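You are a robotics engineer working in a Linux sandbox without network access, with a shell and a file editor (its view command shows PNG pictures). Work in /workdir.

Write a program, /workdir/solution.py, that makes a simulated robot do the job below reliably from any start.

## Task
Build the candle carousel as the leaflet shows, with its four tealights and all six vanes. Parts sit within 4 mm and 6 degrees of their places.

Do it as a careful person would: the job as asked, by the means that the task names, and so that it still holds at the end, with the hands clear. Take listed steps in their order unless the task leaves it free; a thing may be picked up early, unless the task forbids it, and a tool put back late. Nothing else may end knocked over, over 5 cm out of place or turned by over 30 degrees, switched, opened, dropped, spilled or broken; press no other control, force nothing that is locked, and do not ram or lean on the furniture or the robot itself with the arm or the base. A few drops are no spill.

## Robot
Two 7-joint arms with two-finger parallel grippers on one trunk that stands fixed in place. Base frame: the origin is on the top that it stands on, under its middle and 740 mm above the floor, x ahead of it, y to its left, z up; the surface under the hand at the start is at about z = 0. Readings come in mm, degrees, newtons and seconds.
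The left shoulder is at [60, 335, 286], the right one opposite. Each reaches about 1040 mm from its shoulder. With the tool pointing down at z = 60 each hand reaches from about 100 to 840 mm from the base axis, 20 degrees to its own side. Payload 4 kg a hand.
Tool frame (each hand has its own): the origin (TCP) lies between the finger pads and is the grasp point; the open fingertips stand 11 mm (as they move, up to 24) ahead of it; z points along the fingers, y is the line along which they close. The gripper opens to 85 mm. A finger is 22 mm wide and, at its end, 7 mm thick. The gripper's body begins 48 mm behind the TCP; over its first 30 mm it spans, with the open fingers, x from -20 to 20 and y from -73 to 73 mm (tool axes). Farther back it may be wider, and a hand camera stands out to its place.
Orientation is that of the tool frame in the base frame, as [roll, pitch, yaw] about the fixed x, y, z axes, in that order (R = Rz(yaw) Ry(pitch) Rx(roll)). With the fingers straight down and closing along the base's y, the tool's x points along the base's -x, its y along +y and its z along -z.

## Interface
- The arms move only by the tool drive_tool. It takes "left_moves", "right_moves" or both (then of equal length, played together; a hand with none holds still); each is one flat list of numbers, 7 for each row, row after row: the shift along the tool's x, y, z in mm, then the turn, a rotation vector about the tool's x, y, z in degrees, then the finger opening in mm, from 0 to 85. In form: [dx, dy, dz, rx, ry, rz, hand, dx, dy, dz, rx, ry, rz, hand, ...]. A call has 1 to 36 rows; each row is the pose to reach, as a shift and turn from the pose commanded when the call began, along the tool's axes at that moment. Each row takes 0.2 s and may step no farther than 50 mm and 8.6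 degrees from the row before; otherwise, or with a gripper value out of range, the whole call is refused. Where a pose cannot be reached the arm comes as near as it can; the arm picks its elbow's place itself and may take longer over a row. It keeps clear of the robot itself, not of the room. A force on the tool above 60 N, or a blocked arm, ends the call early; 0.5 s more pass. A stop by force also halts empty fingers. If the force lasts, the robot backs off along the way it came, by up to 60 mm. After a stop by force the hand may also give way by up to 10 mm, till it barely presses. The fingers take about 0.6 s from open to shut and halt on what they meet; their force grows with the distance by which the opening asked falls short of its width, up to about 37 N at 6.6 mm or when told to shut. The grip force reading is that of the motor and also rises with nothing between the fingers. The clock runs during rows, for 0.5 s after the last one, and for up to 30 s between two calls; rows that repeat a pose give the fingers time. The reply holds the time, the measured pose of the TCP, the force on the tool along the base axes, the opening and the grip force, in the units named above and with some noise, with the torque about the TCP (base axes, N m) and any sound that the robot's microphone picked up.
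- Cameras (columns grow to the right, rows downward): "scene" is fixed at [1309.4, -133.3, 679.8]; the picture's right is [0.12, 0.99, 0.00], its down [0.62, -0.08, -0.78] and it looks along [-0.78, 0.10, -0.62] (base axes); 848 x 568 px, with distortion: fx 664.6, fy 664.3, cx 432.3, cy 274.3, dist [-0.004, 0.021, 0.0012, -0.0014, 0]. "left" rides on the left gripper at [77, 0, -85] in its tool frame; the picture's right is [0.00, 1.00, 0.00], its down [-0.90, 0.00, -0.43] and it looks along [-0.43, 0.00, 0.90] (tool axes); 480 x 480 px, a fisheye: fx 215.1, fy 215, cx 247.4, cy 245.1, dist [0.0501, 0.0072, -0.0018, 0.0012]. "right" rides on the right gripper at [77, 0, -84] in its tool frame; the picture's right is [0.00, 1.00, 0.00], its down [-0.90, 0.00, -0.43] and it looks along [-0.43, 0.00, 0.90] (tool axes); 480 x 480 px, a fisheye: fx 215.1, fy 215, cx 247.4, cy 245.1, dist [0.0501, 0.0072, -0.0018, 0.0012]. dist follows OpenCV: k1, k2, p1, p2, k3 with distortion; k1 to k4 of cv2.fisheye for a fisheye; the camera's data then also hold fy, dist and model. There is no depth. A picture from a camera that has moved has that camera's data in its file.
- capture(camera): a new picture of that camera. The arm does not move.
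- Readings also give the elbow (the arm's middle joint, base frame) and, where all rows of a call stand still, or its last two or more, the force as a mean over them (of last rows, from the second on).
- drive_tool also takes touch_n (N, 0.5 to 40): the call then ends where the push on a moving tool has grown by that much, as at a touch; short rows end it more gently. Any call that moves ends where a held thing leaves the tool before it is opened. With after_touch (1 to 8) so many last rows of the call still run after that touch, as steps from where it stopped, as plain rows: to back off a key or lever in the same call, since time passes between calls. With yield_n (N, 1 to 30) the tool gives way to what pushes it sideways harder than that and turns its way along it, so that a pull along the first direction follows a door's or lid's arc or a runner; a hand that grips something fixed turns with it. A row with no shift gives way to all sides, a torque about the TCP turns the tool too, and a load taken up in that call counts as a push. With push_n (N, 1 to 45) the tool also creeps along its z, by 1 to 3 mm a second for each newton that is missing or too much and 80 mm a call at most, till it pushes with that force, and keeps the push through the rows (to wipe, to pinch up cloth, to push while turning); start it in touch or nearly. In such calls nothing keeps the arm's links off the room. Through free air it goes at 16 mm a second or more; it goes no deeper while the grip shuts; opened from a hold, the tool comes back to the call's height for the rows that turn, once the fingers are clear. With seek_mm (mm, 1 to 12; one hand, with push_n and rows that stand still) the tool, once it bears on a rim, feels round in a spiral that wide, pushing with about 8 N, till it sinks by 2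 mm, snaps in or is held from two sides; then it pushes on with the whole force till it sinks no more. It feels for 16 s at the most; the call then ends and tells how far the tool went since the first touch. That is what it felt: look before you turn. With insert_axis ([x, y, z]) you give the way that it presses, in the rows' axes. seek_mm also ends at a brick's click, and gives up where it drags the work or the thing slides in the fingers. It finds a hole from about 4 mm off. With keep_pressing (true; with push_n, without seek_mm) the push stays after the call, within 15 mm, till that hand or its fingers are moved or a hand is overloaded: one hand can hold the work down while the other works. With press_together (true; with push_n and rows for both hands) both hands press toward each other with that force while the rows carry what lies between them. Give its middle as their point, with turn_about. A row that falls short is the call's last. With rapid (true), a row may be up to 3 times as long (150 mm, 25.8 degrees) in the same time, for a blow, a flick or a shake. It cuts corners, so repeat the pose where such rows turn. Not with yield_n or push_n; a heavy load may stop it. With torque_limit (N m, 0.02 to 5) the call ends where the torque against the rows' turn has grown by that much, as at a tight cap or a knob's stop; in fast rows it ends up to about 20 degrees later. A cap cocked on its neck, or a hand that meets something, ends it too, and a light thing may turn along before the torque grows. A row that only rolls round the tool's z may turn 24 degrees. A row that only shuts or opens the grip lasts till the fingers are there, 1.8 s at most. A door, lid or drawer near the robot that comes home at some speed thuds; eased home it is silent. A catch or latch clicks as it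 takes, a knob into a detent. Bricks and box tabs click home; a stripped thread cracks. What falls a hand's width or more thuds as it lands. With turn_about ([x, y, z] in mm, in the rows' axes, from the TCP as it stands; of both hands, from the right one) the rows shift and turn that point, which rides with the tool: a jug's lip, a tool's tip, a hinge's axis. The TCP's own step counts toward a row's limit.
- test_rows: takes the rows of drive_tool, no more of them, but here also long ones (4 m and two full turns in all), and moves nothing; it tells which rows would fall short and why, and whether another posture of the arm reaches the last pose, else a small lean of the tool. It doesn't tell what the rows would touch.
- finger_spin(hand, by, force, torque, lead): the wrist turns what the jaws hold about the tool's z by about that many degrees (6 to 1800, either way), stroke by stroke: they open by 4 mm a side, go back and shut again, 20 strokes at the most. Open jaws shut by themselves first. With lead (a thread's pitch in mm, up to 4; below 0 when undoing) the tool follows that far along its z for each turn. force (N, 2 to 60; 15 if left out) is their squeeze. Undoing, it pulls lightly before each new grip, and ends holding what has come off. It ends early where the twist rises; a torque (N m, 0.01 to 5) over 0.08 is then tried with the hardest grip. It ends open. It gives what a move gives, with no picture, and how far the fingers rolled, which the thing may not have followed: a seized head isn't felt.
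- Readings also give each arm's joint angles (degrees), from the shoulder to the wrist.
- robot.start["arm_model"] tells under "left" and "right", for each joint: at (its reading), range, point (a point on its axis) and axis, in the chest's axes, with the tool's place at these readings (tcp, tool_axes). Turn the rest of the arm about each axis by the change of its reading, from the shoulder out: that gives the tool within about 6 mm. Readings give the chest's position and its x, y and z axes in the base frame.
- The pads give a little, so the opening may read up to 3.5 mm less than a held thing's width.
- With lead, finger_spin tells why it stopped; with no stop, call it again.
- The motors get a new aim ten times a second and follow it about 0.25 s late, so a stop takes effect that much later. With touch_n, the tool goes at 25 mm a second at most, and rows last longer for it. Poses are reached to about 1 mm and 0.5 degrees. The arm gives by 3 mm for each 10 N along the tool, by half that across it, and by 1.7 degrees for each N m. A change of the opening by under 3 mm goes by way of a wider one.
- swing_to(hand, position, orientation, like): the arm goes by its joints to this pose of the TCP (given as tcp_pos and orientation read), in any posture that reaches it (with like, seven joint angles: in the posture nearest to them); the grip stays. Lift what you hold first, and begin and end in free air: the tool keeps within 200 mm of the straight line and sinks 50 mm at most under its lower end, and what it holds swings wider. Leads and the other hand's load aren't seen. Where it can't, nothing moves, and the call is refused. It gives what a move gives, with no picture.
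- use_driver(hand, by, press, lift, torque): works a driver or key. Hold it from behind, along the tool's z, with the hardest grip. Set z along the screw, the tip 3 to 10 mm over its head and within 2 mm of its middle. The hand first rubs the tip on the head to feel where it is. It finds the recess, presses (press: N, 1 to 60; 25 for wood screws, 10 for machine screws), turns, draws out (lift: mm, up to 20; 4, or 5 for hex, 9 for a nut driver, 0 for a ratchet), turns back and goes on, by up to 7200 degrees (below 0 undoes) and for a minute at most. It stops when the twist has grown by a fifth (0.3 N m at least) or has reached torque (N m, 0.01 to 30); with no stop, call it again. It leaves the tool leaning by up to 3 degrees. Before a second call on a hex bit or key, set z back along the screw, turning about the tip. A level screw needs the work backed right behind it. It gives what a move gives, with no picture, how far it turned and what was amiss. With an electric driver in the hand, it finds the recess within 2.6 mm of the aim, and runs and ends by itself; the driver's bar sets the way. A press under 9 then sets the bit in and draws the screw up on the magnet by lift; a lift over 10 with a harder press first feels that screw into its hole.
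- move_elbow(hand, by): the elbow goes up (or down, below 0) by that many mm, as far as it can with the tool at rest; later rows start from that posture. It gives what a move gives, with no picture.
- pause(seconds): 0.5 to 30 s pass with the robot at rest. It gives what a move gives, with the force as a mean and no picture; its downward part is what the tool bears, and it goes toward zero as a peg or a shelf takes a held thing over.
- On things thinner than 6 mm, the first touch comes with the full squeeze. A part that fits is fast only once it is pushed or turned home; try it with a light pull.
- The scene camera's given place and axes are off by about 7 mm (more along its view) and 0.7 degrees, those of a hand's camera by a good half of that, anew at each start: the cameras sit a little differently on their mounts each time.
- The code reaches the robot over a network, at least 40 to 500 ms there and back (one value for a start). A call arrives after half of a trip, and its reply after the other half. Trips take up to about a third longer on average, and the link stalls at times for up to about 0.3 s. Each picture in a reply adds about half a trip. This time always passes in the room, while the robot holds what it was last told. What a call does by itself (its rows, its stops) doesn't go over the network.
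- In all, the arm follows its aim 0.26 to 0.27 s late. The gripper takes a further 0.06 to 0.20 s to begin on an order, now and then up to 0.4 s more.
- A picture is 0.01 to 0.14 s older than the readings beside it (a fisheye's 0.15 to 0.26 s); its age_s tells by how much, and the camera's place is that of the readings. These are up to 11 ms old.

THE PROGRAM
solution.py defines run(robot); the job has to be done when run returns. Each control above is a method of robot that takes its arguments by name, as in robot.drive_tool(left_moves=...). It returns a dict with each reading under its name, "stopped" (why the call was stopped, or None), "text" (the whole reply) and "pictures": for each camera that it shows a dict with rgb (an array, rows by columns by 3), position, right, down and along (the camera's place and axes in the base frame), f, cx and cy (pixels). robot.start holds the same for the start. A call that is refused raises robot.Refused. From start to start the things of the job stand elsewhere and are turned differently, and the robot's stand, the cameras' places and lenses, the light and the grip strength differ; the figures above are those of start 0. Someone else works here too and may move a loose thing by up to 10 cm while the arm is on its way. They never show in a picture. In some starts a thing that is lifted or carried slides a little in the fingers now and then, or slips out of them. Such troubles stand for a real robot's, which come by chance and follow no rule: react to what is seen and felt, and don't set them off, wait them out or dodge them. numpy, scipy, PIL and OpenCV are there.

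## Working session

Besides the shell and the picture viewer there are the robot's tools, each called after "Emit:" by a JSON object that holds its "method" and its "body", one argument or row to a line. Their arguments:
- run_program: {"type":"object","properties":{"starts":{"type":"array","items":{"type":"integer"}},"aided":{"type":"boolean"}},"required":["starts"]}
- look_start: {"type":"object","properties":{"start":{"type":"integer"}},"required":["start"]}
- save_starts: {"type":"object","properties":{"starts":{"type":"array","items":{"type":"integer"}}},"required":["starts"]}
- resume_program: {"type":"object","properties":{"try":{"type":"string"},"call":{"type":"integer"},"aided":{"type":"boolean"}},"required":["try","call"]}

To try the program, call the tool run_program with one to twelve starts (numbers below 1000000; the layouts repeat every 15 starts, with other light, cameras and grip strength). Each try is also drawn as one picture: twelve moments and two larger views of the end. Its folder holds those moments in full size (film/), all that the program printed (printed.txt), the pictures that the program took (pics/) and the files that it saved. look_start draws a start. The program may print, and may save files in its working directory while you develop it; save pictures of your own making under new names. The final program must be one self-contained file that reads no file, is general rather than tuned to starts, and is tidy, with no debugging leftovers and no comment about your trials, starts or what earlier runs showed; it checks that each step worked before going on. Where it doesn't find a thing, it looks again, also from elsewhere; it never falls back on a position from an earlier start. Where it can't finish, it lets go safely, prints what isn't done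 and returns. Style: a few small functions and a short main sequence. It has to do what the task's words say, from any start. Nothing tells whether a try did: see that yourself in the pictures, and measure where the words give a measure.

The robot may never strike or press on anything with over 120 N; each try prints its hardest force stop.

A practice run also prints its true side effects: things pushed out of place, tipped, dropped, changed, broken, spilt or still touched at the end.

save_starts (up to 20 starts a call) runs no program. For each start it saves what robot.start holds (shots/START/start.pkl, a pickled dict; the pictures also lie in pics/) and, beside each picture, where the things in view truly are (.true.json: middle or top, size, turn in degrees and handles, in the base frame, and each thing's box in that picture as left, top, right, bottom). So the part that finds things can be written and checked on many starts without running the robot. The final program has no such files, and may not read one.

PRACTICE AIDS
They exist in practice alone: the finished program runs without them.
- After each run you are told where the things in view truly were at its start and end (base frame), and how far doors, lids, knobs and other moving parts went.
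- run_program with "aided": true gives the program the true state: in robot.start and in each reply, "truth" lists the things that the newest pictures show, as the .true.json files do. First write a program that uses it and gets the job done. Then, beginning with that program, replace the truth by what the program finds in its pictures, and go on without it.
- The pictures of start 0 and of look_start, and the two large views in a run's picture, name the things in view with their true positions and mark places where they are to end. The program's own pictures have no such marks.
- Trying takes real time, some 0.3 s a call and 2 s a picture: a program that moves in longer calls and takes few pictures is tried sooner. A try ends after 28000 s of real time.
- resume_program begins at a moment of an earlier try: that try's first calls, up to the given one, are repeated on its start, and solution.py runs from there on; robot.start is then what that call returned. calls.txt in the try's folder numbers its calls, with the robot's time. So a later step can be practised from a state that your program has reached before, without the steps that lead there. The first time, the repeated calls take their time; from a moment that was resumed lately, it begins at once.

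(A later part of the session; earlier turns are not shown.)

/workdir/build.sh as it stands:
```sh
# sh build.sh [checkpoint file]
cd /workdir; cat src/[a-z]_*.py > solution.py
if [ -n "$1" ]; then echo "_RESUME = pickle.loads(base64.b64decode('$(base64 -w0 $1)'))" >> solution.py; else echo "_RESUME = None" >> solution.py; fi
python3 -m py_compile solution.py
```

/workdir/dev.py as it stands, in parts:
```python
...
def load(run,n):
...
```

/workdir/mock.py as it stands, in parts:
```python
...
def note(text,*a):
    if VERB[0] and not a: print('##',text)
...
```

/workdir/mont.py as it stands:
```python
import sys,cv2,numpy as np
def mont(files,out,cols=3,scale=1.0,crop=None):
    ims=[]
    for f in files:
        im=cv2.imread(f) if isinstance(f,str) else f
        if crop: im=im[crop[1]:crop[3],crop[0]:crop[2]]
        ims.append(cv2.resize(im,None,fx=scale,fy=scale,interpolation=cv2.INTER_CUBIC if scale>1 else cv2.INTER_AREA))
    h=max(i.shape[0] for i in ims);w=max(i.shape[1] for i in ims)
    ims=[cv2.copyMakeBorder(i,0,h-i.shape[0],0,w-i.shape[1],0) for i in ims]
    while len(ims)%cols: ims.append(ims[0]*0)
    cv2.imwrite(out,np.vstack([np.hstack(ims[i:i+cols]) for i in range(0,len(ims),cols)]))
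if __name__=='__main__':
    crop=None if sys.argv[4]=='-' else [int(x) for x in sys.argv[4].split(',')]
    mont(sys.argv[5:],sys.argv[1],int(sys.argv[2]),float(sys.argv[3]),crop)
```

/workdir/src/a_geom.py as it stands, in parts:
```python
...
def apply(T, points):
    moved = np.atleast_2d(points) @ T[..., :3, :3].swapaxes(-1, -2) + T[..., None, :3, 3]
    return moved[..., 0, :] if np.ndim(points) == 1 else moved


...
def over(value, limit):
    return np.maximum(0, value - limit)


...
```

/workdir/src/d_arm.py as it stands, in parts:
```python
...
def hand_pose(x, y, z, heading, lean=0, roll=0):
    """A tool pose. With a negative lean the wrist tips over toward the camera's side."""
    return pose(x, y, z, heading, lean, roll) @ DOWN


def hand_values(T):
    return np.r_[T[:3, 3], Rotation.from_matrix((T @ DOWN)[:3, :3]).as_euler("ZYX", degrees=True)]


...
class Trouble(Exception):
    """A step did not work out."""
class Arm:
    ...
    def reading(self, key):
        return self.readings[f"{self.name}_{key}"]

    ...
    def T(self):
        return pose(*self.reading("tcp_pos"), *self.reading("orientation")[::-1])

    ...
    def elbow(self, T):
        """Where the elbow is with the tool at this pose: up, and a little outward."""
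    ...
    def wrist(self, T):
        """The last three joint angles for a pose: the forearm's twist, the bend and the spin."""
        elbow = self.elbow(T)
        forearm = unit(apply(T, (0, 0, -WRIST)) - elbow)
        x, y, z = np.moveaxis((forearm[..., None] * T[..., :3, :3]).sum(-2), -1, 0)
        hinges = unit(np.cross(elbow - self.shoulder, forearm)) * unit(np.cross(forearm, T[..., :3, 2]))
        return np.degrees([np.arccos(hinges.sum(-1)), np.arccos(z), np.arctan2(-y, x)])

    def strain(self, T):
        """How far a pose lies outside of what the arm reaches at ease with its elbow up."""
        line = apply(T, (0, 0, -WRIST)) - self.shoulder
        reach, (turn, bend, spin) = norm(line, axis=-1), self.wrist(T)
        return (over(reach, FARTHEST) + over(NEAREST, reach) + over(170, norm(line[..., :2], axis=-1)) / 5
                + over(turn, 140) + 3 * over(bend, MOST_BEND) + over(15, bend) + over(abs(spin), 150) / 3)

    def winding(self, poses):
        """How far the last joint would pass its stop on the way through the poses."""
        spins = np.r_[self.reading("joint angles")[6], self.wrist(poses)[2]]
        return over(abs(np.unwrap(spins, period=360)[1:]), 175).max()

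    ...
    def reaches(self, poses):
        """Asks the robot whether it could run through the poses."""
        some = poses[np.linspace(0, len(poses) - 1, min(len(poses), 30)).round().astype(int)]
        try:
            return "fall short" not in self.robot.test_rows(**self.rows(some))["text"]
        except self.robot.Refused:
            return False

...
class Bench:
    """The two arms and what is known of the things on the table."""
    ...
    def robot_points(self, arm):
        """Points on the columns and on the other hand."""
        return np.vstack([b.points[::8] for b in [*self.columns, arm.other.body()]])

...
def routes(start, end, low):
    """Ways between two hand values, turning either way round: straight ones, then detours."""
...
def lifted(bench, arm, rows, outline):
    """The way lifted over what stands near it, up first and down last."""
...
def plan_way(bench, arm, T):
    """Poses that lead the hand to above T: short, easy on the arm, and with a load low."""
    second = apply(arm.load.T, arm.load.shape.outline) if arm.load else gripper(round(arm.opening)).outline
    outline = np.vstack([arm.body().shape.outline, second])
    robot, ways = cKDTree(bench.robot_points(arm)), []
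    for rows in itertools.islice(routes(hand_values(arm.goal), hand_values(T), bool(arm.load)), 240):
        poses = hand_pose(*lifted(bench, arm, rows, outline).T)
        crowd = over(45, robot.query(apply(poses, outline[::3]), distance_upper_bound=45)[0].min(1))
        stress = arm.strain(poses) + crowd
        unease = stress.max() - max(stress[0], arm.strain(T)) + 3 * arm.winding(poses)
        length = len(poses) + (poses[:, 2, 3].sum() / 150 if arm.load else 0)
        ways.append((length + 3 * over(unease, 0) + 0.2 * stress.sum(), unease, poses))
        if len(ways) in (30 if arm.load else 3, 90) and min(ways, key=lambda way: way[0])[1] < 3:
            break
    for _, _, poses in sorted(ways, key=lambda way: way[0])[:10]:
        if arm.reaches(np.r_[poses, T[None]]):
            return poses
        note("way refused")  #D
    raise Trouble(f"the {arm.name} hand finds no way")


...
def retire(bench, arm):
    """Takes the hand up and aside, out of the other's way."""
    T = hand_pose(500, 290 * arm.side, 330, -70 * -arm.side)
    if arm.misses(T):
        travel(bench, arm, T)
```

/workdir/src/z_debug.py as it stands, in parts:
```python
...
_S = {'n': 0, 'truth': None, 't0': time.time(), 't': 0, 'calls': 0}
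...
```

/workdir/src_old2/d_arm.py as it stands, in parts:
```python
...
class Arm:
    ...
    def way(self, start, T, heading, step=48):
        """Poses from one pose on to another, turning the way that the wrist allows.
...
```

```bash
cd /workdir && cat src/f_grasp.py src/z_debug.py
```

```text
# ------------------------------------------------------------------ grasping

# Where a part is held: the middle of the contact, the width there and the gap of each open finger.
# The fingers close along y, after that is rolled about x and turned about z by one of the headings.
# A hold with leans suits the fitting, if the fingers stay above its floor.
Hold = collections.namedtuple("Hold", "point width gap headings leans floor roll", defaults=((), 0, 0))
ROUND, SLIGHT, STEEP = range(0, 360, 15), range(-30, 15, 5), range(-75, 35, 5)
HOLDS = {
    TEALIGHT: [Hold((0, 0, 12), 38, 8, ROUND, SLIGHT, 6.5), Hold((0, 0, 4), 38, 8, ROUND)],
    POST: [Hold((0, 0, 114), 14, 10, ROUND, STEEP, 98), Hold((0, 0, 65), 14, 8, ROUND)],
    SPINDLE: [Hold((0, 0, 150), 6, 12, ROUND, SLIGHT, 131), Hold((0, 0, 92), 14, 9, ROUND, STEEP[:10], 72)],
    BRIDGE: [Hold((0, 0, 6), 22, 10, (0, 180), SLIGHT, 0), Hold((0, 0, 6), 12, 8, (0, 180), roll=90)],
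    HUB: [Hold((0, 0, 12), 60, 9, ROUND[2::4], SLIGHT, 5), Hold((0, 0, 36), 16, 8, ROUND)],
    VANE: [Hold((11, 0, 19), 7, 5, (0,), SLIGHT, 13.5), Hold((18, 0, 18), 7, 5, (0, 180)),
           Hold((20, 0, 18), 12, 5, (0, 180), roll=90)],
}


def opened(hold):
    return hold.width + 2 * hold.gap


def room_below(T, hold, level):
    """How far the fingertips may pass the origin of each tool pose before they reach a level."""
    corner = 11 * abs(T[:, 2, 0]) + (opened(hold) / 2 + 8) * abs(T[:, 2, 1])
    return (T[:, 2, 3] - level - corner) / np.maximum(-T[:, 2, 2], 0.05)


def grasps(arm, part, hold, fitting):
    """The tool poses, in the part's frame, that take it by this hold as it lies, and their costs."""
    heading, lean = grid(hold.headings, hold.leans if fitting else range(-180, 180, 5)).T
    G = pose(*hold.point, heading, 0, hold.roll) @ pose(pitch=lean) @ DOWN
    surface = part.points[:, 2].min()
    sink = np.minimum(room_below(part.T @ G, hold, surface + 1.5), 19)
    if fitting:
        sink = np.minimum(sink, room_below(G, hold, hold.floor))
    G = G @ pose(z=sink - fingertip(hold.width))
    T = part.T @ G
    good = (T[:, 2, 2] < -0.5) & (abs(T[:, 2, 1]) < 0.55) & (sink > -3)
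    G, T, sink, lean = G[good], T[good], sink[good], lean[good]
    points = apply(T, gripper(opened(hold)).outline)
    costs = (4 * arm.strain(T) + 2 * arm.strain(T @ pose(z=-60)) + 5 * over(4, sink)
             + 0.5 * (180 - tilt(T)) + 0.5 * fitting * abs(lean) + 60 * abs(T[:, 2, 1])
             + 200 * over(surface, points[..., 2].min(1)))
    return G, costs + random.uniform(0, 4, len(costs))


def standoff(bench, T, hold):
    """The pose back along the tool from which the open hand looks at the part, with nothing above."""
    poses = T @ pose(z=-np.arange(30, 260, 10))
    free = bench.headroom(apply(poses, gripper(opened(hold)).outline), 15) > 24
    return poses[free.argmax() if free.any() else -1]


def best_grasp(bench, arm, part, fitting, afterwards):
    """The cheapest grasp, counting the cost of what comes afterwards: cost, hold and tool pose."""
    options = [(hold, G, cost) for hold in HOLDS[part.shape] if hold.leans or not fitting
               for G, cost in zip(*grasps(arm, part, hold, fitting))]
    obstacles = bench.obstacles(part)

    def extra(i):
        hold, G, _ = options[i]
        T, hand = part.T @ G, gripper(opened(hold))
        if clearance(G, opened(hold), part.shape.points) < 2:
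            return np.inf
        above, points = standoff(bench, T, hold), apply(T, hand.outline)
        line = shifted(T, np.linspace((0, 0, 0), (above - T)[:3, 3], 4))
        return (max(cramp(P, opened(hold), obstacles) for P in line) + 4 * arm.strain(above)
                + 0.3 * over(bench.unknown(points), points[:, 2] + MAT).max() + afterwards(hold, G))

    cost, i = cheapest([cost for _, _, cost in options], extra)
    return (cost, None, None) if i is None else (cost, *options[i][:2])


def approach(bench, arm, part, hold, G):
    if norm((arm.other.T[:3, 3] - part.middle)[:2]) < 200:
        retire(bench, arm.other)
    arm.opening = opened(hold)
    travel(bench, arm, standoff(bench, part.T @ G, hold))


def pick(bench, arm, part, hold, G):
    """Looks at the part from the standoff and takes it up."""
    views, above = [arm.look()], arm.goal
    seen = track(views, resting(part.shape, part.T, up=0.3), bench.things(part))
    note("pre-grasp", views, [seen], bench.things(part), part.T)  #D
    bench.lose(part)
    if seen.support < 0.5:
        raise Trouble(f"the {part.shape.name} is not where it was")
    above, part.T = seen.T @ inv(part.T) @ above, seen.T
    if not (arm.aim(above @ pose(z=12), within=2) and arm.aim(part.T @ G, within=0.9)):
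        arm.move(above)
        raise Trouble(f"the fingers met something beside the {part.shape.name}")
    held = inv(arm.T) @ part.T
    held[1, 3] -= apply(held, hold.point)[1]
    arm.grip(0)
    if abs(arm.width - hold.width) > 3.5:
        arm.grip(opened(hold))
        arm.move(above)
        raise Trouble(f"the fingers missed the {part.shape.name}")
    bench.lost.remove(part)
    arm.load, arm.hold = Body(part.shape, held), hold
    arm.rise(30, step=6)
    if norm((part.middle - bench.base.middle)[:2]) < 170:
        arm.move(shifted(above, (0, 0, 30)), touch_n=5)


def release(arm, way=(0, 0, 1)):
    """Opens the fingers and draws back the given way. Returns the part as it was left."""
    part, arm.load = Body(arm.load.shape, arm.T @ arm.load.T), None
    arm.grip(opened(arm.hold))
    below = part.points[:, 2].max() - arm.body().points[:, 2].min()
    arm.move(shifted(arm.goal, np.multiply(way, below + 30)), step=8)
    return part


def laying(shape, hold, G):
    """The hand's pose at the origin that leaves a held part most nearly upright, and its cost."""
    lean, roll = grid(span(65, 5), span(65, 5)).T
    T = hand_pose(0, 0, 0, 0, lean, roll)
    P = T @ inv(G)
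    hand, part = apply(T, gripper(opened(hold)).outline), apply(P, shape.outline)
    level = np.minimum(hand[..., 2].min(1) - 2, part[..., 2].min(1))
    fall = part[..., 2].min(1) - level
    standing = (apply(P, shape.middle)[:, 2] - level) * (tilt(P) > 5)
    costs = 0.4 * tilt(P) + standing + 2 * fall + 0.2 * (180 - tilt(T)) + 5 * over(115, tilt(T))
    best = costs.argmin()
    return costs[best], shifted(T[best], (*-apply(P[best], shape.middle)[:2], -level[best]))


def set_down(bench, arm):
    """Lays the held part on a free spot, as nearly upright as the arm can turn it."""
    _, T = laying(arm.load.shape, arm.hold, inv(arm.load.T))
    spots = grid(span(400, 20), span(400, 20), [0]) + bench.base.T[:3, 3]
    spots = spots[bench.outside(spots) < -20]
    room = cKDTree(np.vstack([bench.taken, *(b.points for b in bench.things())])[:, :2]).query(spots[:, :2])[0]
    spot, heading = grid(np.argsort(-room)[:60], range(0, 360, 15)).astype(int).T
    poses, obstacles = pose(*spots[spot].T, heading) @ T, bench.obstacles()
    costs = 3 * (room.max() - room[spot]) + 4 * arm.strain(poses) + 2 * arm.strain(shifted(poses, (0, 0, 80)))
    T = poses[cheapest(costs, lambda i: cramp(poses[i], opened(arm.hold), obstacles))[1]]
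    travel(bench, arm, shifted(T, (0, 0, 30)))
    arm.rise(-30, step=3, touch_n=2.5)
    bench.lose(release(arm, unit(np.array([0, 0, 0.5]) - T[:3, 2])))


# ------------------------------------------------------------------ fitting

GIVES = {    # how far a fitted part may have moved since it was last seen
    BASE: (2, 2, 0.3, 0.05, 0.05, 1.5), TEALIGHT: (1, 1, 1, 2, 2, 0), POST: (0.3, 0.3, 1, 1.5, 1.5, 0),
    SPINDLE: (0.3, 0.3, 1, 2, 2, 0), BRIDGE: (2, 2, 1.5, 1, 1, 1), HUB: (2, 2, 1.5, 1.5, 1.5, 6),
    VANE: (1, 1, 1.5, 1.5, 2, 2),
}
IN_HAND = (3, 0.4, 3, 0.3, 3, 0.3)    # how far a held part may have slid, along and about the tool's axes
CAMERA_PLAY = (0.4, 0.4, 0.4, 0.05, 0.05, 0.05)

# A stage of a fitting: its anchor gives the frame of the seats, found by looking at the targets.
# The part enters `depth` above its seat; it waits `aside` while the cameras look.
Stage = collections.namedtuple("Stage", "anchor targets depth press aside", defaults=(0, (0, 0, 0)))
Step = collections.namedtuple("Step", "shape hand seats stages")


def on_base(bench):
    return bench.base.T


def on_posts(bench):
    a, b = (apply(post.T, (0, 0, 140)) for post in bench.placed(POST))
    return pose(*(a + b)[:2] / 2, 148, bearing(b - a))


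def on_rod(bench):
    return pose(*apply(bench.placed(SPINDLE)[0].T, (0, 0, 170))[:2], 170, bearing(on_posts(bench)[:3, 0]))


def on_spindle(bench):
    return shifted(on_rod(bench), (0, 0, 2))


def on_hub(bench):
    return bench.placed(HUB)[0].T


STEPS = [
    Step(TEALIGHT, "right", pose(*np.repeat(RINGS, 24, axis=0).T, 20, np.tile(ROUND, 4)), [Stage(on_base, (), 5)]),
    Step(POST, "left", pose(np.repeat((-SPAN, SPAN), 24), 0, 20, np.tile(ROUND, 2)), [Stage(on_base, (), 15, 15)]),
    Step(SPINDLE, "left", pose(z=22, yaw=ROUND), [Stage(on_base, (), 20)]),
    Step(BRIDGE, "left", pose(yaw=(0, 180)),
         [Stage(on_rod, (POST, SPINDLE), 22, aside=(0, 40, 0)), Stage(on_posts, (POST,), 15, 15)]),
    Step(HUB, "left", pose(yaw=ROUND), [Stage(on_spindle, (SPINDLE, BRIDGE), 20, 15, (0, 0, 22))]),
    Step(VANE, "right", pose(yaw=range(0, 360, 60)) @ pose(SLOT, 0, 8), [Stage(on_hub, (HUB,), 14, 6)]),
]


def free_seats(bench, step):
    """The seats still empty; of the hub's slots those that keep it best balanced."""
    places = (step.stages[-1].anchor(bench) @ step.seats)[:, :3, 3]
    taken = np.zeros(len(places), bool)
    for body in bench.placed(step.shape):
        taken |= norm(places - body.T[:3, 3], axis=1) < 10
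    seats = step.seats[~taken]
    if step.shape is VANE:
        lopsided = norm(seats[:, :2, 3] + step.seats[taken, :2, 3].sum(0), axis=1)
        return seats[lopsided < lopsided.min() + 1]
    return seats


def best_seat(bench, arm, step, hold, G):
    """The cost of fitting the part with this grasp, and the seat where that is least."""
    seats, obstacles = free_seats(bench, step), bench.obstacles()
    T = step.stages[-1].anchor(bench) @ seats @ G
    costs = (4 * arm.strain(T) + 3 * arm.strain(shifted(T, (0, 0, 70)))
             + 0.2 * view_cost(bearing(-T[:, :3, 0]), stand_for(arm.other)))
    cost, i = cheapest(costs, lambda i: cramp(shifted(T[i], (0, 0, 8)), opened(hold), obstacles))
    return cost, seats[i]


def stand_for(arm):
    """The direction from the base in which a hand likes to watch."""
    return 95 if arm.side > 0 else -50


def view_cost(heading, azimuth):
    """A second camera adds most when it looks at the working hand from ahead and aside."""
    return over(abs(abs(wrap(azimuth - heading)) - 70), 25)


def watch(bench, arm, height, work, part):
    """Parks the idle hand beside the base, to see that height while the other hand works at a pose."""
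    azimuth, lean, distance = grid(stand_for(arm) + span(50, 5), range(-25, 0, 5), (275, 305, 335)).T
    poses = viewpoint((*bench.base.middle[:2], height), azimuth + 180, distance, lean, 38 + lean)
    points = apply(poses, gripper(85).outline)
    in_line = over(22, abs(wrap(azimuth - bearing(bench.base.T[:3, 0]), 180))) * (height < 190)
    costs = (0.5 * abs(azimuth - stand_for(arm)) + view_cost(hand_values(work)[3], azimuth) + 3 * in_line
             + 10 * arm.strain(poses) + over(lean, -25) + 0.3 * over(distance, 275)
             + 2 * over(30, bench.headroom(points, 30)) + over(bench.unknown(points), points[..., 2]).max(1)
             + 2 * over(230, norm((poses[:, :3, 3] - part.middle)[:, :2], axis=1))
             + 20 * (norm(poses[:, :3, 3] - arm.goal[:3, 3], axis=1) > 10))
    worker = apply(shifted(work, [(0, 0, 0), (0, 0, 50), (0, 0, 100)]), gripper(70).outline).reshape(-1, 3)
    T = poses[cheapest(costs, lambda i: 3 * over(45, clearance(poses[i], 85, worker)))[1]]
    arm.opening = 85
    if arm.misses(T):
        travel(bench, arm, T)


def sight(bench, arm, targets):
    """Looks with both cameras at the held part, the base and the targets, and updates their poses."""
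    views, load = [arm.look(), arm.other.look()], arm.load
    part = Body(load.shape, arm.T @ load.T, IN_HAND, arm.T @ pose(*apply(load.T, arm.hold.point)))
    known = [bench.base, *(b for b in bench.fitted if b.shape in targets)]
    seen = []
    for body in known:
        others = [part, *bench.things(body)]
        seen.append(track(views, Body(body.shape, body.T, GIVES[body.shape]), others))
        if body is bench.base and seen[0].support < 0.45:
            seen[:1] = find(views, BASE, [pose()], body.middle, 130, others) or seen
            seen[0] = Body(BASE, seen[0].T, GIVES[BASE])
        bench.move(body, seen[-1].T)
    track(views, part, bench.things())
    refine(views, [part, *seen], bench.things(*known), CAMERA_PLAY)
    note("sight", views, [part, *seen], bench.things(*known), arm.T @ load.T)  #D
    for body, fit in zip(known, seen):
        bench.move(body, fit.T)
    load.T = inv(arm.T) @ part.T


def lower(arm, T, force, beyond):
    """Goes down from over the pose T till it meets something. Returns how far above T it is."""
    arm.rise(T[2, 3] - beyond - arm.goal[2, 3], step=1.5, touch_n=force)
    return arm.T[2, 3] - T[2, 3]


def peck(arm, home, stage):
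    """Lowers the part into its seat; where it meets the rim, tries again a little to the side."""
    tip = arm.load.T[:3, 3]
    for miss in (0, 0, 0.7):
        aside = miss * toward(random.uniform(0, 360))
        if not arm.aim(shifted(home, aside + (0, 0, stage.depth + 2.5)), tip, 0.5, 5):
            note("touched in aim")  #D
            return False
        short = lower(arm, home, 2.5, 3)
        note("short %.1f, off %s" % (short, (apply(arm.T, tip) - apply(home, tip)).round(1)))  #D
        if short < stage.depth / 2 and stage.press:
            short = lower(arm, home, stage.press, 10)
            note("pressed short %.1f" % short)  #D
        if short < min(3.5, stage.depth / 2):
            return True
        arm.rise(over(stage.depth + 3, short))
    return False


def insert(bench, arm, stage, seat, waiting):
    """Sets the held part into its seat, going by what both cameras show just before."""
    def tool(aside=(0, 0, 0), up=0):
        return shifted(stage.anchor(bench) @ seat @ pose(*aside) @ inv(arm.load.T), (0, 0, up))

    for _ in range(4):
        hover = tool(stage.aside, stage.depth + 10)
        if not waiting:
            travel(bench, arm, hover)
        elif not arm.move(hover, touch_n=4):
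            arm.rise(10)
        sight(bench, arm, stage.targets)
        waiting = norm((tool(stage.aside, stage.depth + 10) - hover)[:3, 3]) < 30
        if waiting and (not any(stage.aside) or arm.move(tool(up=stage.depth + 10), touch_n=4)):
            if peck(arm, tool(), stage):
                return
            arm.rise(8)
    raise Trouble(f"the {arm.load.shape.name} does not go in")


def seated(part, place):
    slack = 5 if part.shape is TEALIGHT else 12
    return part.support > 0.45 and norm((part.T - place)[:3, 3]) < 4.5 and tilt(part.T) < slack


def fit(bench, arm, step, part, hold, G):
    """Takes a part to its seat, lets go and checks that it sits."""
    _, seat = best_seat(bench, arm, step, hold, G)
    place = step.stages[-1].anchor(bench) @ seat
    approach(bench, arm, part, hold, G)
    watch(bench, arm.other, apply(place, step.shape.middle)[2], place @ G, part)
    pick(bench, arm, part, hold, G)
    for i, stage in enumerate(step.stages):
        insert(bench, arm, stage, seat, waiting=i > 0)
    part, views = release(arm), [arm.look(), arm.other.look()]
    seen = track(views, Body(part.shape, part.T, np.maximum(GIVES[part.shape], (1, 1, 1, 0, 0, 0))), bench.things())
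    note("released", views, [seen], bench.things(), part.T)  #D
    if not seated(seen, step.stages[-1].anchor(bench) @ seat):
        (bench.loose if seen.support > 0.6 else bench.lost).append(seen)
        raise Trouble(f"the {part.shape.name} does not sit right")
    bench.fitted.append(seen)


def handle(bench, step, part):
    """Fits the part with the hand that suits, or else turns it so that it can be fitted next."""
    arm, plans = getattr(bench, step.hand), []
    for extra, hand, fitting in ((0, arm, True), (120, arm.other, True), (150, arm, False), (200, arm.other, False)):
        if plans and min(plan[0] for plan in plans) < extra:
            break
        cost, hold, G = best_grasp(bench, hand, part, fitting, lambda hold, G: (
            best_seat(bench, hand, step, hold, G) if fitting else laying(part.shape, hold, G))[0])
        note("plan %s %s %s cost %.0f %s" % (part.shape.name, hand.name, fitting, cost, hold and (hold.point, hand_values(G).round(), hand_values(part.T @ G).round())))  #D
        plans.append((cost + extra, hand, fitting, hold, G))
    cost, hand, fitting, hold, G = min(plans, key=lambda plan: plan[0])
    if cost > 900:
        raise Trouble(f"the {part.shape.name} lies where the hands cannot take it")
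    if fitting:
        return fit(bench, hand, step, part, hold, G)
    retire(bench, hand.other)
    approach(bench, hand, part, hold, G)
    pick(bench, hand, part, hold, G)
    set_down(bench, hand)


def recover(bench, radius):
    """Puts down what a hand still holds and looks for the parts that were lost."""
    for arm in bench.arms:
        if arm.load and arm.width < 1.5:
            bench.lose(Body(arm.load.shape, arm.T @ arm.load.T))
            arm.load = None
        elif arm.load:
            set_down(bench, arm)
    for part in list(bench.lost):
        seek(bench, part, radius)


def install(bench, step):
    """Fits one more part of a step, starting afresh after each trouble."""
    count = len(bench.fitted)
    for attempt in range(8):
        try:
            recover(bench, 160 + 60 * min(attempt // 2, 3))
            parts = [b for b in bench.loose if b.shape is step.shape]
            if not parts:
                raise Trouble(f"a {step.shape.name} is not to be found")
            handle(bench, step, parts[-1])
        except (Trouble, bench.left.robot.Refused) as trouble:
            print(trouble)
        if len(bench.fitted) > count:
            return
    raise Trouble(f"a {step.shape.name} could not be fitted")


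def run(robot):
    bench = Bench(robot)
    try:
        survey(bench)
        for step in STEPS:
            while len(bench.placed(step.shape)) < COUNTS[step.shape]:
                install(bench, step)
        for arm in bench.arms:
            retire(bench, arm)
    except Trouble as trouble:
        print("Not finished:", trouble)




# ---- practice hooks
import pickle, time, base64
np.set_printoptions(suppress=True, precision=2, linewidth=200)
_S = {'n': 0, 'truth': None, 't0': time.time(), 't': 0, 'calls': 0}
_SHAPES = {s.name: s for s in (BASE, POST, TEALIGHT, SPINDLE, BRIDGE, HUB, VANE, COLUMN)}
def ppose(T): return '(%.1f %.1f %.1f | %.1f %.1f %.1f)' % (*T[:3, 3], *Rotation.from_matrix(T[:3, :3]).as_euler('ZYX', degrees=True))
def _true(b):
    c = apply(b.T, (b.shape.points.min(0) + b.shape.points.max(0)) / 2)
    same = [t for t in _S['truth'] or [] if t['name'].endswith(b.shape.name)]
    if not same: return ''
    t = min(same, key=lambda t: norm(np.array(t['centre']) - c))
    return ' TRUE d%s y%d t%d' % ((np.array(t['centre']) - c).round(1), t['yaw'], t['tilt'])
def note(text, views=None, bodies=(), others=(), before=None):
    line = '## %s' % text
    if views:
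        _S['n'] += 1
        line += ' [n%d]' % _S['n']
        def lens(v):
            d = dict(v.lens); d['rgb'] = cv2.imencode('.png', np.asarray(d['rgb'], np.uint8))[1]; return d
        pickle.dump({'text': text, 'before': before, 'views': [(lens(v), v.hand, v.T, [(g.shape.args, g.T) for g in v.grippers]) for v in views],
                     'bodies': [(b.shape.name, b.T, b.give, b.frame) for b in bodies], 'others': [(b.shape.name, b.T) for b in others], 'truth': _S['truth']}, open('n%03d.pkl' % _S['n'], 'wb'))
    for b in bodies:
        line += ' | %s %s s%.2f' % (b.shape.name, ppose(b.T), b.support) + (_true(b) if views else '')
    if before is not None: line += ' was ' + ppose(before)
    print(line)
_gripper = gripper
def gripper(*a):
    s = _gripper(*a); s.args = a
    return s
class _Spy:
    def __init__(s, robot):
        s.robot, s.start, s.Refused = robot, dict(robot.start), robot.Refused
        if _RESUME: s.start.setdefault('arm_model', _RESUME['arm_model'])
        _S['arm_model'] = s.start['arm_model']
    def __getattr__(s, name):
        def call(**kw):
            _S['calls'] += 1
            r = getattr(s.robot, name)(**kw)
            if r.get('truth'): _S['truth'] = r['truth']
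            if name == 'drive_tool':
                h = 'left' if 'left_moves' in kw else 'right'; m = kw[h + '_moves']
                extra = {k: v for k, v in r.items() if not k.startswith(('left', 'right', 'chest', 'stopped in row')) and k not in ('t', 'text', 'stopped', 'truth', 'pictures')}
                stop = (r['stopped'] or '').replace('the force on the tool changed by as much as was asked', 'TOUCH').replace("; the commanded pose now lies on the row's line, as far along as the tool got", '').replace(' (%s hand)' % h, '').replace('stopped in ', '')
                print('  c%d t%.0f/%.0f %s n%d d%s p%s o%s F%s w%.1f j%d,%d e%d %s %s %s' % (_S['calls'], r['t'], time.time() - _S['t0'], h[0], len(m) // 7, np.round(m[-7:-4], 1), np.array(r[h + '_tcp_pos']), hand_values(pose(0, 0, 0, *r[h + '_orientation'][::-1]))[3:].round(1), np.array(r[h + '_contact_force']), r[h + '_grip_width'], r[h + '_joint angles'][5], r[h + '_joint angles'][6], r[h + '_elbow'][2], ','.join('%s=%s' % (k, np.round(v, 2)) for k, v in kw.items() if 'moves' not in k), stop, extra or ''))
            if name == 'test_rows' and 'short' in r['text']: print('  TEST', r['text'][-190:])
            if name == 'move_elbow': print('  ELBOW', kw, r[kw['hand'] + '_elbow'])
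            return r
        return call
def _dump(o):
    if isinstance(o, Body): return ('Body', id(o), {k: _dump(v) for k, v in vars(o).items()})
    if isinstance(o, Shape): return ('Shape', o.name)
    if isinstance(o, list): return [_dump(v) for v in o]
    if isinstance(o, dict): return {k: _dump(v) for k, v in o.items()}
    return o
def _load(o, memo):
    if isinstance(o, tuple) and len(o) and isinstance(o[0], str) and o[0] == 'Body':
        if o[1] not in memo:
            b = memo[o[1]] = Body(BASE, np.eye(4)); vars(b).update({k: _load(v, memo) for k, v in o[2].items()})
        return memo[o[1]]
    if isinstance(o, tuple) and len(o) and isinstance(o[0], str) and o[0] == 'Shape': return _SHAPES[o[1]]
    if isinstance(o, list): return [_load(v, memo) for v in o]
    if isinstance(o, dict): return {k: _load(v, memo) for k, v in o.items()}
    return o
def checkpoint(bench):
    bench.left.robot.pause(seconds=0.5)
    state = {'calls': _S['calls'], 'n': _S['n'], 'arm_model': _S['arm_model'],
             'bench': _dump({k: v for k, v in vars(bench).items() if k not in ('arms', 'left', 'right')}),
             'arms': [{k: v for k, v in vars(a).items() if k not in ('robot', 'readings', 'other', 'hold')} for a in (bench.left, bench.right)]}
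    pickle.dump(state, open('ck%04d.pkl' % _S['calls'], 'wb'))
    print('## CHECKPOINT call %d: %s' % (_S['calls'], ' '.join(b.shape.name for b in bench.fitted)))
_survey = survey
def survey(bench):
    if not _RESUME:
        _survey(bench)
        return checkpoint(bench)
    vars(bench).update(_load(_RESUME['bench'], {}))
    for a, d in zip((bench.left, bench.right), _RESUME['arms']): vars(a).update(d)
    _S['calls'], _S['n'] = _RESUME['calls'], _RESUME['n']
_install = install
def install(bench, *a, **k):
    r = _install(bench, *a, **k)
    checkpoint(bench)
    return r
_run = run
def run(robot):
    try:
        _run(_Spy(robot))
    except Exception:
        import traceback; print(traceback.format_exc()[-900:])
    for _ in range(60): print()
    print('real time %.0f' % (time.time() - _S['t0']))
```

```bash
cd /workdir && cat mock.py dev.py; ls runs/013 runs/013/* | head -40
```

```text
import dev; from dev import *
import json,sys,time
G_=vars(dev)
VERB=[0]
def note(text,*a):
    if VERB[0] and not a: print('##',text)
G_['note']=note
class Robot:
    class Refused(Exception): pass
    def __init__(s,start):
        s.start=pickle.load(open('shots/%d/start.pkl'%start,'rb'));s.r=dict(s.start);s.rows=0;s.slow=0;s.worst=[];s.strain=0
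    def drive_tool(s,touch_n=None,**kw):
        (k,m),=kw.items();h=k[:-6];arm=getattr(s.b,h);m=np.reshape(m,(-1,7));assert len(m)<=36
        P=arm.goal@twist(m[:,:6]);last=arm.goal
        for T in P:
            d=untwist(inv(last)@T);assert norm(d[:3])<=50 and norm(d[3:])<=8.6,d
            s.rows+=max(1,norm(d[:3])/5) if touch_n else 1; last=T
        if not touch_n and len(P)>6:
            for o in s.b.around()+[arm.other.body()]:
                ob=o.points[::3];cs=[clearance(T,arm.opening if not arm.load else arm.hold.width,ob) for T in P[1:]]
                if arm.load: cs=np.minimum(cs,[arm.load.shape.distance(apply(inv(T@arm.load.T),ob)) for T in P[1:]])
                if min(cs)<10: s.worst.append('%s%s %d %s row%d/%d n%d'%(h[0],arm.load.shape.name if arm.load else '',min(cs),o.shape.name or 'hand',np.argmin(cs)+1,len(P),len(s.b.fitted)))
        s.strain=max(s.strain,arm.strain(P).max())
        sp=np.unwrap(np.r_[s.r[h+'_joint angles'][6],arm.wrist(P)[2]],period=360)[-1]
        if abs(sp)>180: s.worst.append(('spin',round(sp)))
        T=P[-1];s.r.update({h+'_tcp_pos':list(T[:3,3]),h+'_orientation':list(Rotation.from_matrix(T[:3,:3]).as_euler('xyz',degrees=True)),h+'_grip_width':m[-1,6] or s.w,h+'_elbow':arm.elbow(T),h+'_joint angles':[0]*6+[sp],'stopped':None})
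        return s.r
    def test_rows(s,**k): return {'text':''}
    def move_elbow(s,hand,by): return {hand+'_elbow':[0,0,999]}
def _track(v,b,o=()): b.support=1;return b
_pick=pick
def pick2(bench,arm,part,hold,G): arm.robot.w=hold.width; return _pick(bench,arm,part,hold,G)
def _lower(arm,T,f,b): arm.move(T,touch_n=1);return 0
def _seek(bench,part,r):
    arm = bench.left if part.middle[1] > 0 else bench.right
    retire(bench,arm.other)
    list(itertools.islice(lookouts(bench,arm,np.array([*part.middle[:2],15]),(190,230,270,310,350)),2))
    R=min(rests(part.shape)[::3],key=lambda R:abs(tilt(R)-tilt(part.T)))
    print('   left at tilt %.0f -> rest %.0f at'%(tilt(part.T),tilt(R)),part.middle.round())
    ax=part.T[:3,2] if tilt(R)>20 and part.shape is not VANE and part.shape is not BRIDGE else part.T[:3,0]
    T=pose(yaw=bearing(ax))@R; part.T=shifted(T,(part.middle-apply(T,part.shape.middle))*[1,1,0])
    bench.lost.remove(part);bench.loose.append(part)
G_.update(track=_track,pick=pick2,lower=_lower,sight=lambda *a:None,seek=_seek)
Arm.look=lambda s:None
def setup(start):
    r=Robot(start);b=r.b=Bench(r)
    t=json.load(open(glob.glob('shots/%d/pics/*scene*.true.json'%start)[0]));t=t if isinstance(t,list) else t['things']
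    def body(x):
        sh=SHAPES[x['name'].split()[1]];T=pose(yaw=x['yaw']+30*(sh is HUB))@LAID_OUT.get(sh,pose())
        return Body(sh,shifted(T,(np.array(x['centre'])-apply(T,sh.middle))*[1,1,0]))
    B=[body(x) for x in t]
    G_['find']=lambda v,shape,*a,**k:[x for x in B if x.shape is shape]
    def cal(bench,arm):
        G_['refine']=lambda views,bodies,**k:(setattr(bodies[0],'support',1),{arm.name:np.eye(4)})[1]
        class V: T=np.eye(4)
        Arm.look=lambda s:V()
        T=bench.base.T; calibrate0(bench,arm); bench.base.T=T; return True
    G_['calibrate']=cal
    dev.survey(b)
    return r,b
calibrate0=calibrate
if __name__=='__main__':
    VERB[0]=len(sys.argv)==2
    for st in map(int,sys.argv[1:]):
        t=time.time();r,b=setup(st);n=len(b.loose);r0=r.rows
        for step in STEPS:
            for _ in range(COUNTS[step.shape]):
                if any(x.shape is step.shape for x in b.loose): dev.install(b,step)
        for a in b.arms: retire(b,a)
        print(st,n,len(b.fitted),'rows',round(r0),round(r.rows),'strain %.0f'%r.strain,r.worst,'%.0fs'%(time.time()-t))
# loads the program's pieces for offline work
import glob,pickle,cv2,numpy as np
for f in sorted(glob.glob('/workdir/src/[a-y]_*.py')): exec(compile(open(f).read(),f,'exec'))
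from mont import mont
np.set_printoptions(suppress=True,precision=2,linewidth=160)
def ppose(T): return '(%.2f %.2f %.2f | %.1f %.1f %.1f)'%(*T[:3,3],*Rotation.from_matrix(T[:3,:3]).as_euler('ZYX',degrees=True))
def overlay(view,bodies,others=(),sc=4,pad=10,size=None):
    pts=[]
    for b in bodies:
        i,uv,n=view.samples(b.shape,b.T,[o for o in [*bodies,*others] if o is not b])
        if len(i):
            m,q=view.edges(b.shape,i,uv,n,1.2);pts+=list(zip(uv,np.minimum(1,2*q)*(abs(m)<.9)))
    uv=np.array([p for p,_ in pts]) if pts else np.array([[0,0],[479,479]])
    x0,y0=np.maximum(uv.min(0)-pad,0).astype(int);x1,y1=np.minimum(uv.max(0)+pad,480).astype(int)
    if size: sc=size/max(x1-x0,y1-y0)
    im=cv2.resize(view.rgb[y0:y1,x0:x1,::-1].astype(np.uint8),None,fx=sc,fy=sc,interpolation=cv2.INTER_CUBIC)
    im=(255*(im/255.)**0.8).astype(np.uint8)
    for (u,v),q in pts: cv2.circle(im,(int(round((u-x0+.5)*sc-.5)),int(round((v-y0+.5)*sc-.5))),1,(0,255,0) if q>.5 else (255,0,255),-1)
    return im

SHAPES={s.name:s for s in (BASE,POST,TEALIGHT,SPINDLE,BRIDGE,HUB,VANE,COLUMN)}
def load(run,n):
    f=glob.glob('/workdir/runs/%s/n%03d.pkl'%('%03d_*'%run if isinstance(run,int) else run,n))[0]
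    d=pickle.load(open(f,'rb'));views=[]
    for lens,hand,T,gr in d['views']:
        if lens['rgb'].ndim<3: lens['rgb']=cv2.imdecode(lens['rgb'],1)
        v=View(lens,hand,np.eye(4));v.T=T;v.grippers=[Body(gripper(*a),G) for a,G in gr];views.append(v)
    d['views']=views
    d['bodies']=[Body(SHAPES[n],T,g,f) for n,T,g,f in d['bodies']]
    d['others']=[Body(SHAPES[n],T) for n,T in d['others']]
    return d
def tile(ims,cols,out):
    h=max(i.shape[0] for i in ims);w=max(i.shape[1] for i in ims)
    rows=-(-len(ims)//cols);M=np.zeros((rows*h,cols*w,3),np.uint8)
    for k,i in enumerate(ims): M[k//cols*h:k//cols*h+i.shape[0],k%cols*w:k%cols*w+i.shape[1]]=i
    cv2.imwrite(out,M)
def show(run,ns,out='v/a.png',size=500,which=slice(0,1),cols=None):
    ims=[]
    for n in ns:
        d=load(run,n)
        for v in d['views']:
            sel=d['bodies'][which]
            ims.append(overlay(v,sel,d['others']+[b for b in d['bodies'] if b not in sel],size=size,pad=16))
    tile(ims,cols or min(len(ims),3),out)ls: cannot access 'runs/013': No such file or directory
ls: cannot access 'runs/013/*': No such file or directory
```

```bash
cd /workdir && ls runs; f=$(ls runs/013*/printed.txt | head -2); for x in $f; do echo $x; grep -v '^$' $x | cut -c1-260 | head -20; done
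cat > t_wrist.py <<'E'
from dev import *
class R: pass
for st in (0,1,2,3):
    r=R(); r.start=pickle.load(open('shots/%d/start.pkl'%st,'rb'))
    b=Bench(r)
    for a in b.arms:
        print(st,a.name,hand_values(a.T).round(),np.array(a.reading('joint angles')),a.wrist(a.T),a.elbow(a.T).round(),a.reading('elbow'))
E
python3 t_wrist.py
```

```text
002_start0
003_start0
004_start0
005_start0
006_start0
007_start0
008_start0
008_start1
009_start1
010_start1
011_start1
011_start2
011_start3
011_start4
011_start5
011_start6
012_start9
013_start1
013_start14
013_start2
013_start3
013_start4
013_start5
013_start6
013_start9
runs/013_start1/printed.txt
  TEST : row 7, 8, 9, 10, 11, 12, 13, 14, 15, 16, 17, 18, 19 (row 7: joint 6, 7 at its end (1 is at the shoulder); short by 4.0 mm and 2.0 degrees; another posture of the arm reaches the last pose)
## way refused
  TEST ort: row 8, 9, 10, 11, 12, 13, 14, 15, 16, 17, 18, 19 (row 8: joint 6, 7 at its end (1 is at the shoulder); short by 4.0 mm and 6.0 degrees; another posture of the arm reaches the last pose)
## way refused
  TEST ort: row 8, 9, 10, 11, 12, 13, 14, 15, 16, 17, 18, 19 (row 8: joint 6, 7 at its end (1 is at the shoulder); short by 1.0 mm and 6.0 degrees; another posture of the arm reaches the last pose)
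## way refused
  TEST l short: row 10, 11, 12, 13, 14, 15, 16, 17, 18, 19 (row 10: joint 6, 7 at its end (1 is at the shoulder); short by 6.0 mm and 16.0 degrees; another posture of the arm reaches the last pose)
## way refused
  TEST short: row 9, 10, 11, 12, 13, 14, 15, 16, 17, 18, 19 (row 9: joint 6, 7 at its end (1 is at the shoulder); short by 8.0 mm and 12.0 degrees; another posture of the arm reaches the last pose)
## way refused
  TEST  short: row 9, 10, 11, 12, 13, 14, 15, 16, 17, 18, 19 (row 9: joint 6, 7 at its end (1 is at the shoulder); short by 4.0 mm and 9.0 degrees; another posture of the arm reaches the last pose)
## way refused
  TEST ort: row 8, 9, 10, 11, 12, 13, 14, 15, 16, 17, 18, 19 (row 8: joint 6, 7 at its end (1 is at the shoulder); short by 4.0 mm and 4.0 degrees; another posture of the arm reaches the last pose)
## way refused
  TEST  short: row 9, 10, 11, 12, 13, 14, 15, 16, 17, 18, 19 (row 9: joint 6, 7 at its end (1 is at the shoulder); short by 2.0 mm and 6.0 degrees; another posture of the arm reaches the last pose)
## way refused
  TEST l short: row 10, 11, 12, 13, 14, 15, 16, 17, 18, 19 (row 10: joint 6, 7 at its end (1 is at the shoulder); short by 2.0 mm and 16.0 degrees; another posture of the arm reaches the last pose)
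## way refused
  TEST l short: row 10, 11, 12, 13, 14, 15, 16, 17, 18, 19 (row 10: joint 6, 7 at its end (1 is at the shoulder); short by 3.0 mm and 17.0 degrees; another posture of the arm reaches the last pose)
## way refused
runs/013_start14/printed.txt
  TEST right hand would fall short: row 13, 14, 15 (row 13: joint 6, 7 at its end (1 is at the shoulder); short by 33.0 mm and 6.0 degrees; another posture of the arm reaches the last pose)
## way refused
  TEST right hand would fall short: row 15, 16, 17 (row 15: joint 6, 7 at its end (1 is at the shoulder); short by 27.0 mm and 5.0 degrees; another posture of the arm reaches the last pose)
## way refused
  TEST right hand would fall short: row 13, 14, 15, 16, 17 (row 13: joint 6, 7 at its end (1 is at the shoulder); short by 10.0 mm and 1.0 degrees; another posture of the arm reaches the last pose)
## way refused
  TEST right hand would fall short: row 15, 16, 17, 18 (row 15: joint 6, 7 at its end (1 is at the shoulder); short by 17.0 mm and 2.0 degrees; another posture of the arm reaches the last pose)
## way refused
  TEST ht hand would fall short: row 13, 14, 15, 16, 17, 18 (row 13: joint 6, 7 at its end (1 is at the shoulder); short by 5.0 mm and 1.0 degrees; another posture of the arm reaches the last pose)
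## way refused
  TEST right hand would fall short: row 15, 16, 17 (row 15: joint 6, 7 at its end (1 is at the shoulder); short by 28.0 mm and 7.0 degrees; another posture of the arm reaches the last pose)
## way refused
  TEST right hand would fall short: row 14, 15, 16, 17, 18 (row 14: joint 6, 7 at its end (1 is at the shoulder); short by 30.0 mm and 4.0 degrees; another posture of the arm reaches the last pose)
## way refused
  TEST t hand would fall short: row 15, 16, 17, 18, 19, 20 (row 15: joint 6, 7 at its end (1 is at the shoulder); short by 20.0 mm and 4.0 degrees; another posture of the arm reaches the last pose)
## way refused
  TEST right hand would fall short: row 15, 16, 17 (row 15: joint 6, 7 at its end (1 is at the shoulder); short by 32.0 mm and 7.0 degrees; another posture of the arm reaches the last pose)
## way refused
  TEST right hand would fall short: row 17, 18, 19, 20 (row 17: joint 6, 7 at its end (1 is at the shoulder); short by 35.0 mm and 1.0 degrees; another posture of the arm reaches the last pose)
## way refused
0 left [435. 148. 256.  -0.   0.   0.] [ -1.6  21.9 -38.2  94.1  14.3  68.9 140.3] [ 14.79  69.34 138.73] [214. 342. 677.] [211.5, 341.1, 677.4]
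0 right [ 466. -279.  323.    0.    0.   -0.] [-32.   22.6 -57.   86.   19.   81.7 154.2] [  12.88   80.41 -159.13] [ 177. -389.  686.] [186.7, -421.3, 676.0]
1 left [433. 155. 314.   0.   0.   0.] [  1.5  17.3 -31.9  87.4   9.2  77.9 145.8] [ 13.11  78.91 140.83] [194. 349. 685.] [182.1, 331.7, 690.8]
1 right [ 415. -198.  351.    0.    0.   -0.] [-27.9  19.7 -67.   86.9  18.1  85.3 140.7] [  11.9    84.12 -146.01] [ 156. -373.  693.] [174.9, -399.3, 681.4]
2 left [433. 154. 340.   0.  -0.  -0.] [ -0.5  17.2 -35.2  83.4   9.9  82.5 145.2] [ 12.62  83.19 141.38] [189. 349. 686.] [180.8, 336.8, 688.2]
2 right [ 392. -240.  339.    0.    0.    0.] [128.1 -30.6  79.7  97.3  30.1  88.9 129.3] [  11.45   80.93 -151.04] [ 121. -391.  698.] [196.2, -489.1, 650.7]
3 left [432. 158. 342.  -0.   0.   0.] [ -1.3  16.8 -35.6  83.4   9.7  82.9 145.7] [ 12.48  83.68 141.77] [187. 351. 687.] [178.7, 339.2, 689.0]
3 right [ 475. -265.  298.   -0.   -0.   -0.] [-36.7  36.8 -79.9  87.8  36.3  85.7 136.1] [  13.65   76.37 -156.94] [ 193. -384.  681.] [251.5, -484.8, 626.1]
```

```bash
cd /workdir && cat > t_wrist.py <<'E'
from dev import *
for st in (0,):
    s=pickle.load(open('shots/%d/start.pkl'%st,'rb'))
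    for h in ('left','right'):
        m=s['arm_model'][h]
        print(h); 
        for k in m: print('  ',k,np.round(np.array(m[k],float),2).tolist())
for st in range(15):
    s=pickle.load(open('shots/%d/start.pkl'%st,'rb'))
    print(st,np.array(s['left_joint angles']).round(),np.array(s['right_joint angles']).round(),np.round(s['right_tcp_pos']),np.round(s['left_tcp_pos']))
E
python3 t_wrist.py; grep -E '^  c[0-9]+ t[0-9/]+ r ' runs/012_start9/printed.txt | sed -E 's/.*p(\[[^]]*\]) o(\[[^]]*\]).*(j-?[0-9]+,-?[0-9]+).*/\1 \2 \3/' | awk 'NR%12==1' | head -20
```

```text
left
   at [-1.63, 21.94, -38.17, 94.11, 14.32, 68.92, 140.28]
   range [[-175.0, 175.0], [-126.0, 126.0], [-175.0, 175.0], [2.0, 145.0], [-175.0, 175.0], [-117.0, 117.0], [-175.0, 175.0]]
   point [[60.0, 330.0, -128.3], [59.8, 335.4, 0.0], [138.3, 344.0, 195.2], [213.3, 341.1, 391.8], [359.4, 211.7, 318.3], [435.4, 148.4, 280.2], [435.3, 148.3, 112.8]]
   axis [[0.0, 0.0, -1.0], [-0.03, 1.0, 0.0], [0.37, 0.01, 0.93], [0.55, 0.8, -0.23], [0.72, -0.6, -0.36], [0.64, 0.77, -0.0], [0.0, -0.0, -1.0]]
   slides [0.0, 0.0, 0.0, 0.0, 0.0, 0.0, 0.0]
   tcp [435.3, 148.2, -29.3]
   tool_axes [[-1.0, -0.0, -0.0], [-0.0, 1.0, -0.0], [0.0, -0.0, -1.0]]
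right
   at [-31.97, 22.6, -57.02, 86.03, 19.03, 81.67, 154.23]
   range [[-175.0, 175.0], [-126.0, 126.0], [-175.0, 175.0], [2.0, 145.0], [-175.0, 175.0], [-117.0, 117.0], [-175.0, 175.0]]
   point [[60.0, -330.0, -128.3], [57.2, -334.6, 0.0], [122.4, -382.8, 194.3], [188.6, -420.0, 390.5], [372.0, -324.8, 362.4], [466.3, -279.0, 347.1], [466.2, -278.9, 179.6]]
   axis [[0.0, 0.0, 1.0], [0.53, 0.85, 0.0], [-0.33, 0.2, -0.92], [-0.37, 0.87, 0.32], [-0.89, -0.43, 0.14], [-0.43, 0.9, -0.0], [-0.0, 0.0, 1.0]]
   slides [0.0, 0.0, 0.0, 0.0, 0.0, 0.0, 0.0]
   tcp [466.3, -279.0, 37.6]
   tool_axes [[-1.0, -0.0, -0.0], [-0.0, 1.0, -0.0], [0.0, -0.0, -1.0]]
0 [ -2.  22. -38.  94.  14.  69. 140.] [-32.  23. -57.  86.  19.  82. 154.] [ 466. -279.  323.] [435. 148. 256.]
1 [  2.  17. -32.  87.   9.  78. 146.] [-28.  20. -67.  87.  18.  85. 141.] [ 415. -198.  351.] [433. 155. 314.]
2 [ -0.  17. -35.  83.  10.  82. 145.] [128. -31.  80.  97.  30.  89. 129.] [ 392. -240.  339.] [433. 154. 340.]
3 [ -1.  17. -36.  83.  10.  83. 146.] [-37.  37. -80.  88.  36.  86. 136.] [ 475. -265.  298.] [432. 158. 342.]
4 [  3.  15. -28.  86.   7.  80. 149.] [-29.  18. -66.  88.  16.  84. 143.] [ 411. -206.  349.] [430. 164. 331.]
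5 [ -0.  23. -40.  90.  15.  72. 138.] [-35.  38. -80.  88.  38.  85. 135.] [ 478. -258.  289.] [440. 133. 271.]
6 [ -7.  18. -44.  82.  12.  85. 143.] [-36.  38. -78.  92.  38.  81. 135.] [ 475. -265.  267.] [432. 158. 351.]
7 [ -1.  17. -33.  92.  10.  74. 146.] [-26.  30. -63.  82.  27.  84. 143.] [ 490. -235.  312.] [429. 165. 291.]
8 [  2.  21. -38.  80.  12.  83. 141.] [126. -31.  79. 101.  30.  86. 129.] [ 386. -249.  324.] [442. 128. 336.]
9 [ -5.  19. -43.  85.  13.  81. 142.] [-33.  38. -74.  91.  37.  79. 135.] [ 482. -251.  258.] [434. 152. 328.]
10 [-24.  35. -67.  82.  32.  84. 137.] [-28.  25. -52.  94.  21.  71. 152.] [ 470. -272.  260.] [499. 216. 294.]
11 [-18.  32. -56.  83.  26.  79. 141.] [-19.  26. -50.  81.  20.  82. 149.] [ 492. -230.  318.] [503. 206. 280.]
12 [  4.  17. -29.  81.   8.  84. 146.] [-18.  19. -55.  88.  16.  82. 142.] [ 423. -181.  332.] [435. 148. 348.]
13 [ -1.  18. -34.  93.  11.  72. 145.] [131. -38.  75. 100.  36.  91. 121.] [ 392. -241.  322.] [431. 162. 280.]
14 [-11.  29. -41.  88.  19.  71. 147.] [ -30.   24.   24.   80.  -10.   78. -126.] [ 392. -668.  293.] [502. 209. 246.]
```

```bash
cd /workdir && python3 - <<'E'
import re
p='src/d_arm.py'; s=open(p).read()
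s=s.replace('spins = np.r_[self.reading("joint angles")[6], self.wrist(poses)[2]]','spins = np.r_[self.side * self.reading("joint angles")[6], self.wrist(poses)[2]]')
a=s.index('    robot, ways = cKDTree(bench.robot_points(arm)), []'); b=s.index('    raise Trouble(f"the {arm.name} hand finds no way")')
s=s[:a]+'''    robot = cKDTree(bench.robot_points(arm))

    def rated(rows):
        poses = hand_pose(*lifted(bench, arm, rows, outline).T)
        crowd = over(45, robot.query(apply(poses, outline[::3]), distance_upper_bound=45)[0].min(1))
        stress = arm.strain(poses) + crowd
        unease = stress.max() - max(stress[0], arm.strain(T)) + 3 * arm.winding(poses)
        length = len(poses) + (poses[:, 2, 3].sum() / 150 if arm.load else 0)
        return length + 3 * over(unease, 0) + 0.2 * stress.sum(), unease, poses

    options, ways = routes(hand_values(arm.goal), hand_values(T), bool(arm.load)), []
    for count, tests, bearable in ((30 if arm.load else 3, 1, 3), (60, 3, 3), (150, 12, np.inf)):
        ways = sorted([*ways, *map(rated, itertools.islice(options, count))], key=lambda way: way[0])
        for _, unease, poses in ways[:tests]:
            if unease > bearable:
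                break
            if arm.reaches(np.r_[poses, T[None]]):
                return poses
            note("way refused")  #D
            del ways[0]
'''+s[b:]
s=s.replace('-70 * -arm.side','70 * arm.side')
open(p,'w').write(s)
p='mock.py'; s=open(p).read()
s=s.replace("np.r_[s.r[h+'_joint angles'][6],arm","np.r_[arm.side*s.r[h+'_joint angles'][6],arm").replace("[0]*6+[sp]","[0]*6+[arm.side*sp]")
open(p,'w').write(s)
p='src/z_debug.py'; s=open(p).read()
s=s.replace("_SHAPES = {","""_LOG, _print, _SAID = open('log.txt', 'w'), print, []
def print(*a):
    line = ' '.join(map(str, a)); _LOG.write(line + '\\n'); _LOG.flush()
    if not line.startswith(('  ', '##')): _SAID.append('[c%d] %s' % (_S['calls'], line))
_SHAPES = {""",1)
s=s.replace("""    for _ in range(60): print()
    print('real time %.0f' % (time.time() - _S['t0']))""","""    _print('; '.join(_SAID)[-700:], '| sim %.0f real %.0f' % (_S['t'], time.time() - _S['t0']))""")
s=s.replace("            if r.get('truth'): _S['truth'] = r['truth']\n","            if r.get('truth'): _S['truth'] = r['truth']\n            _S['t'] = r.get('t', _S['t'])\n")
open(p,'w').write(s)
E
sh build.sh && python3 mock.py 2 14
```

```text
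2 15 15 rows 273 1809 strain 4 [] 26s
14 15 15 rows 318 1883 strain 9 [] 27s
```

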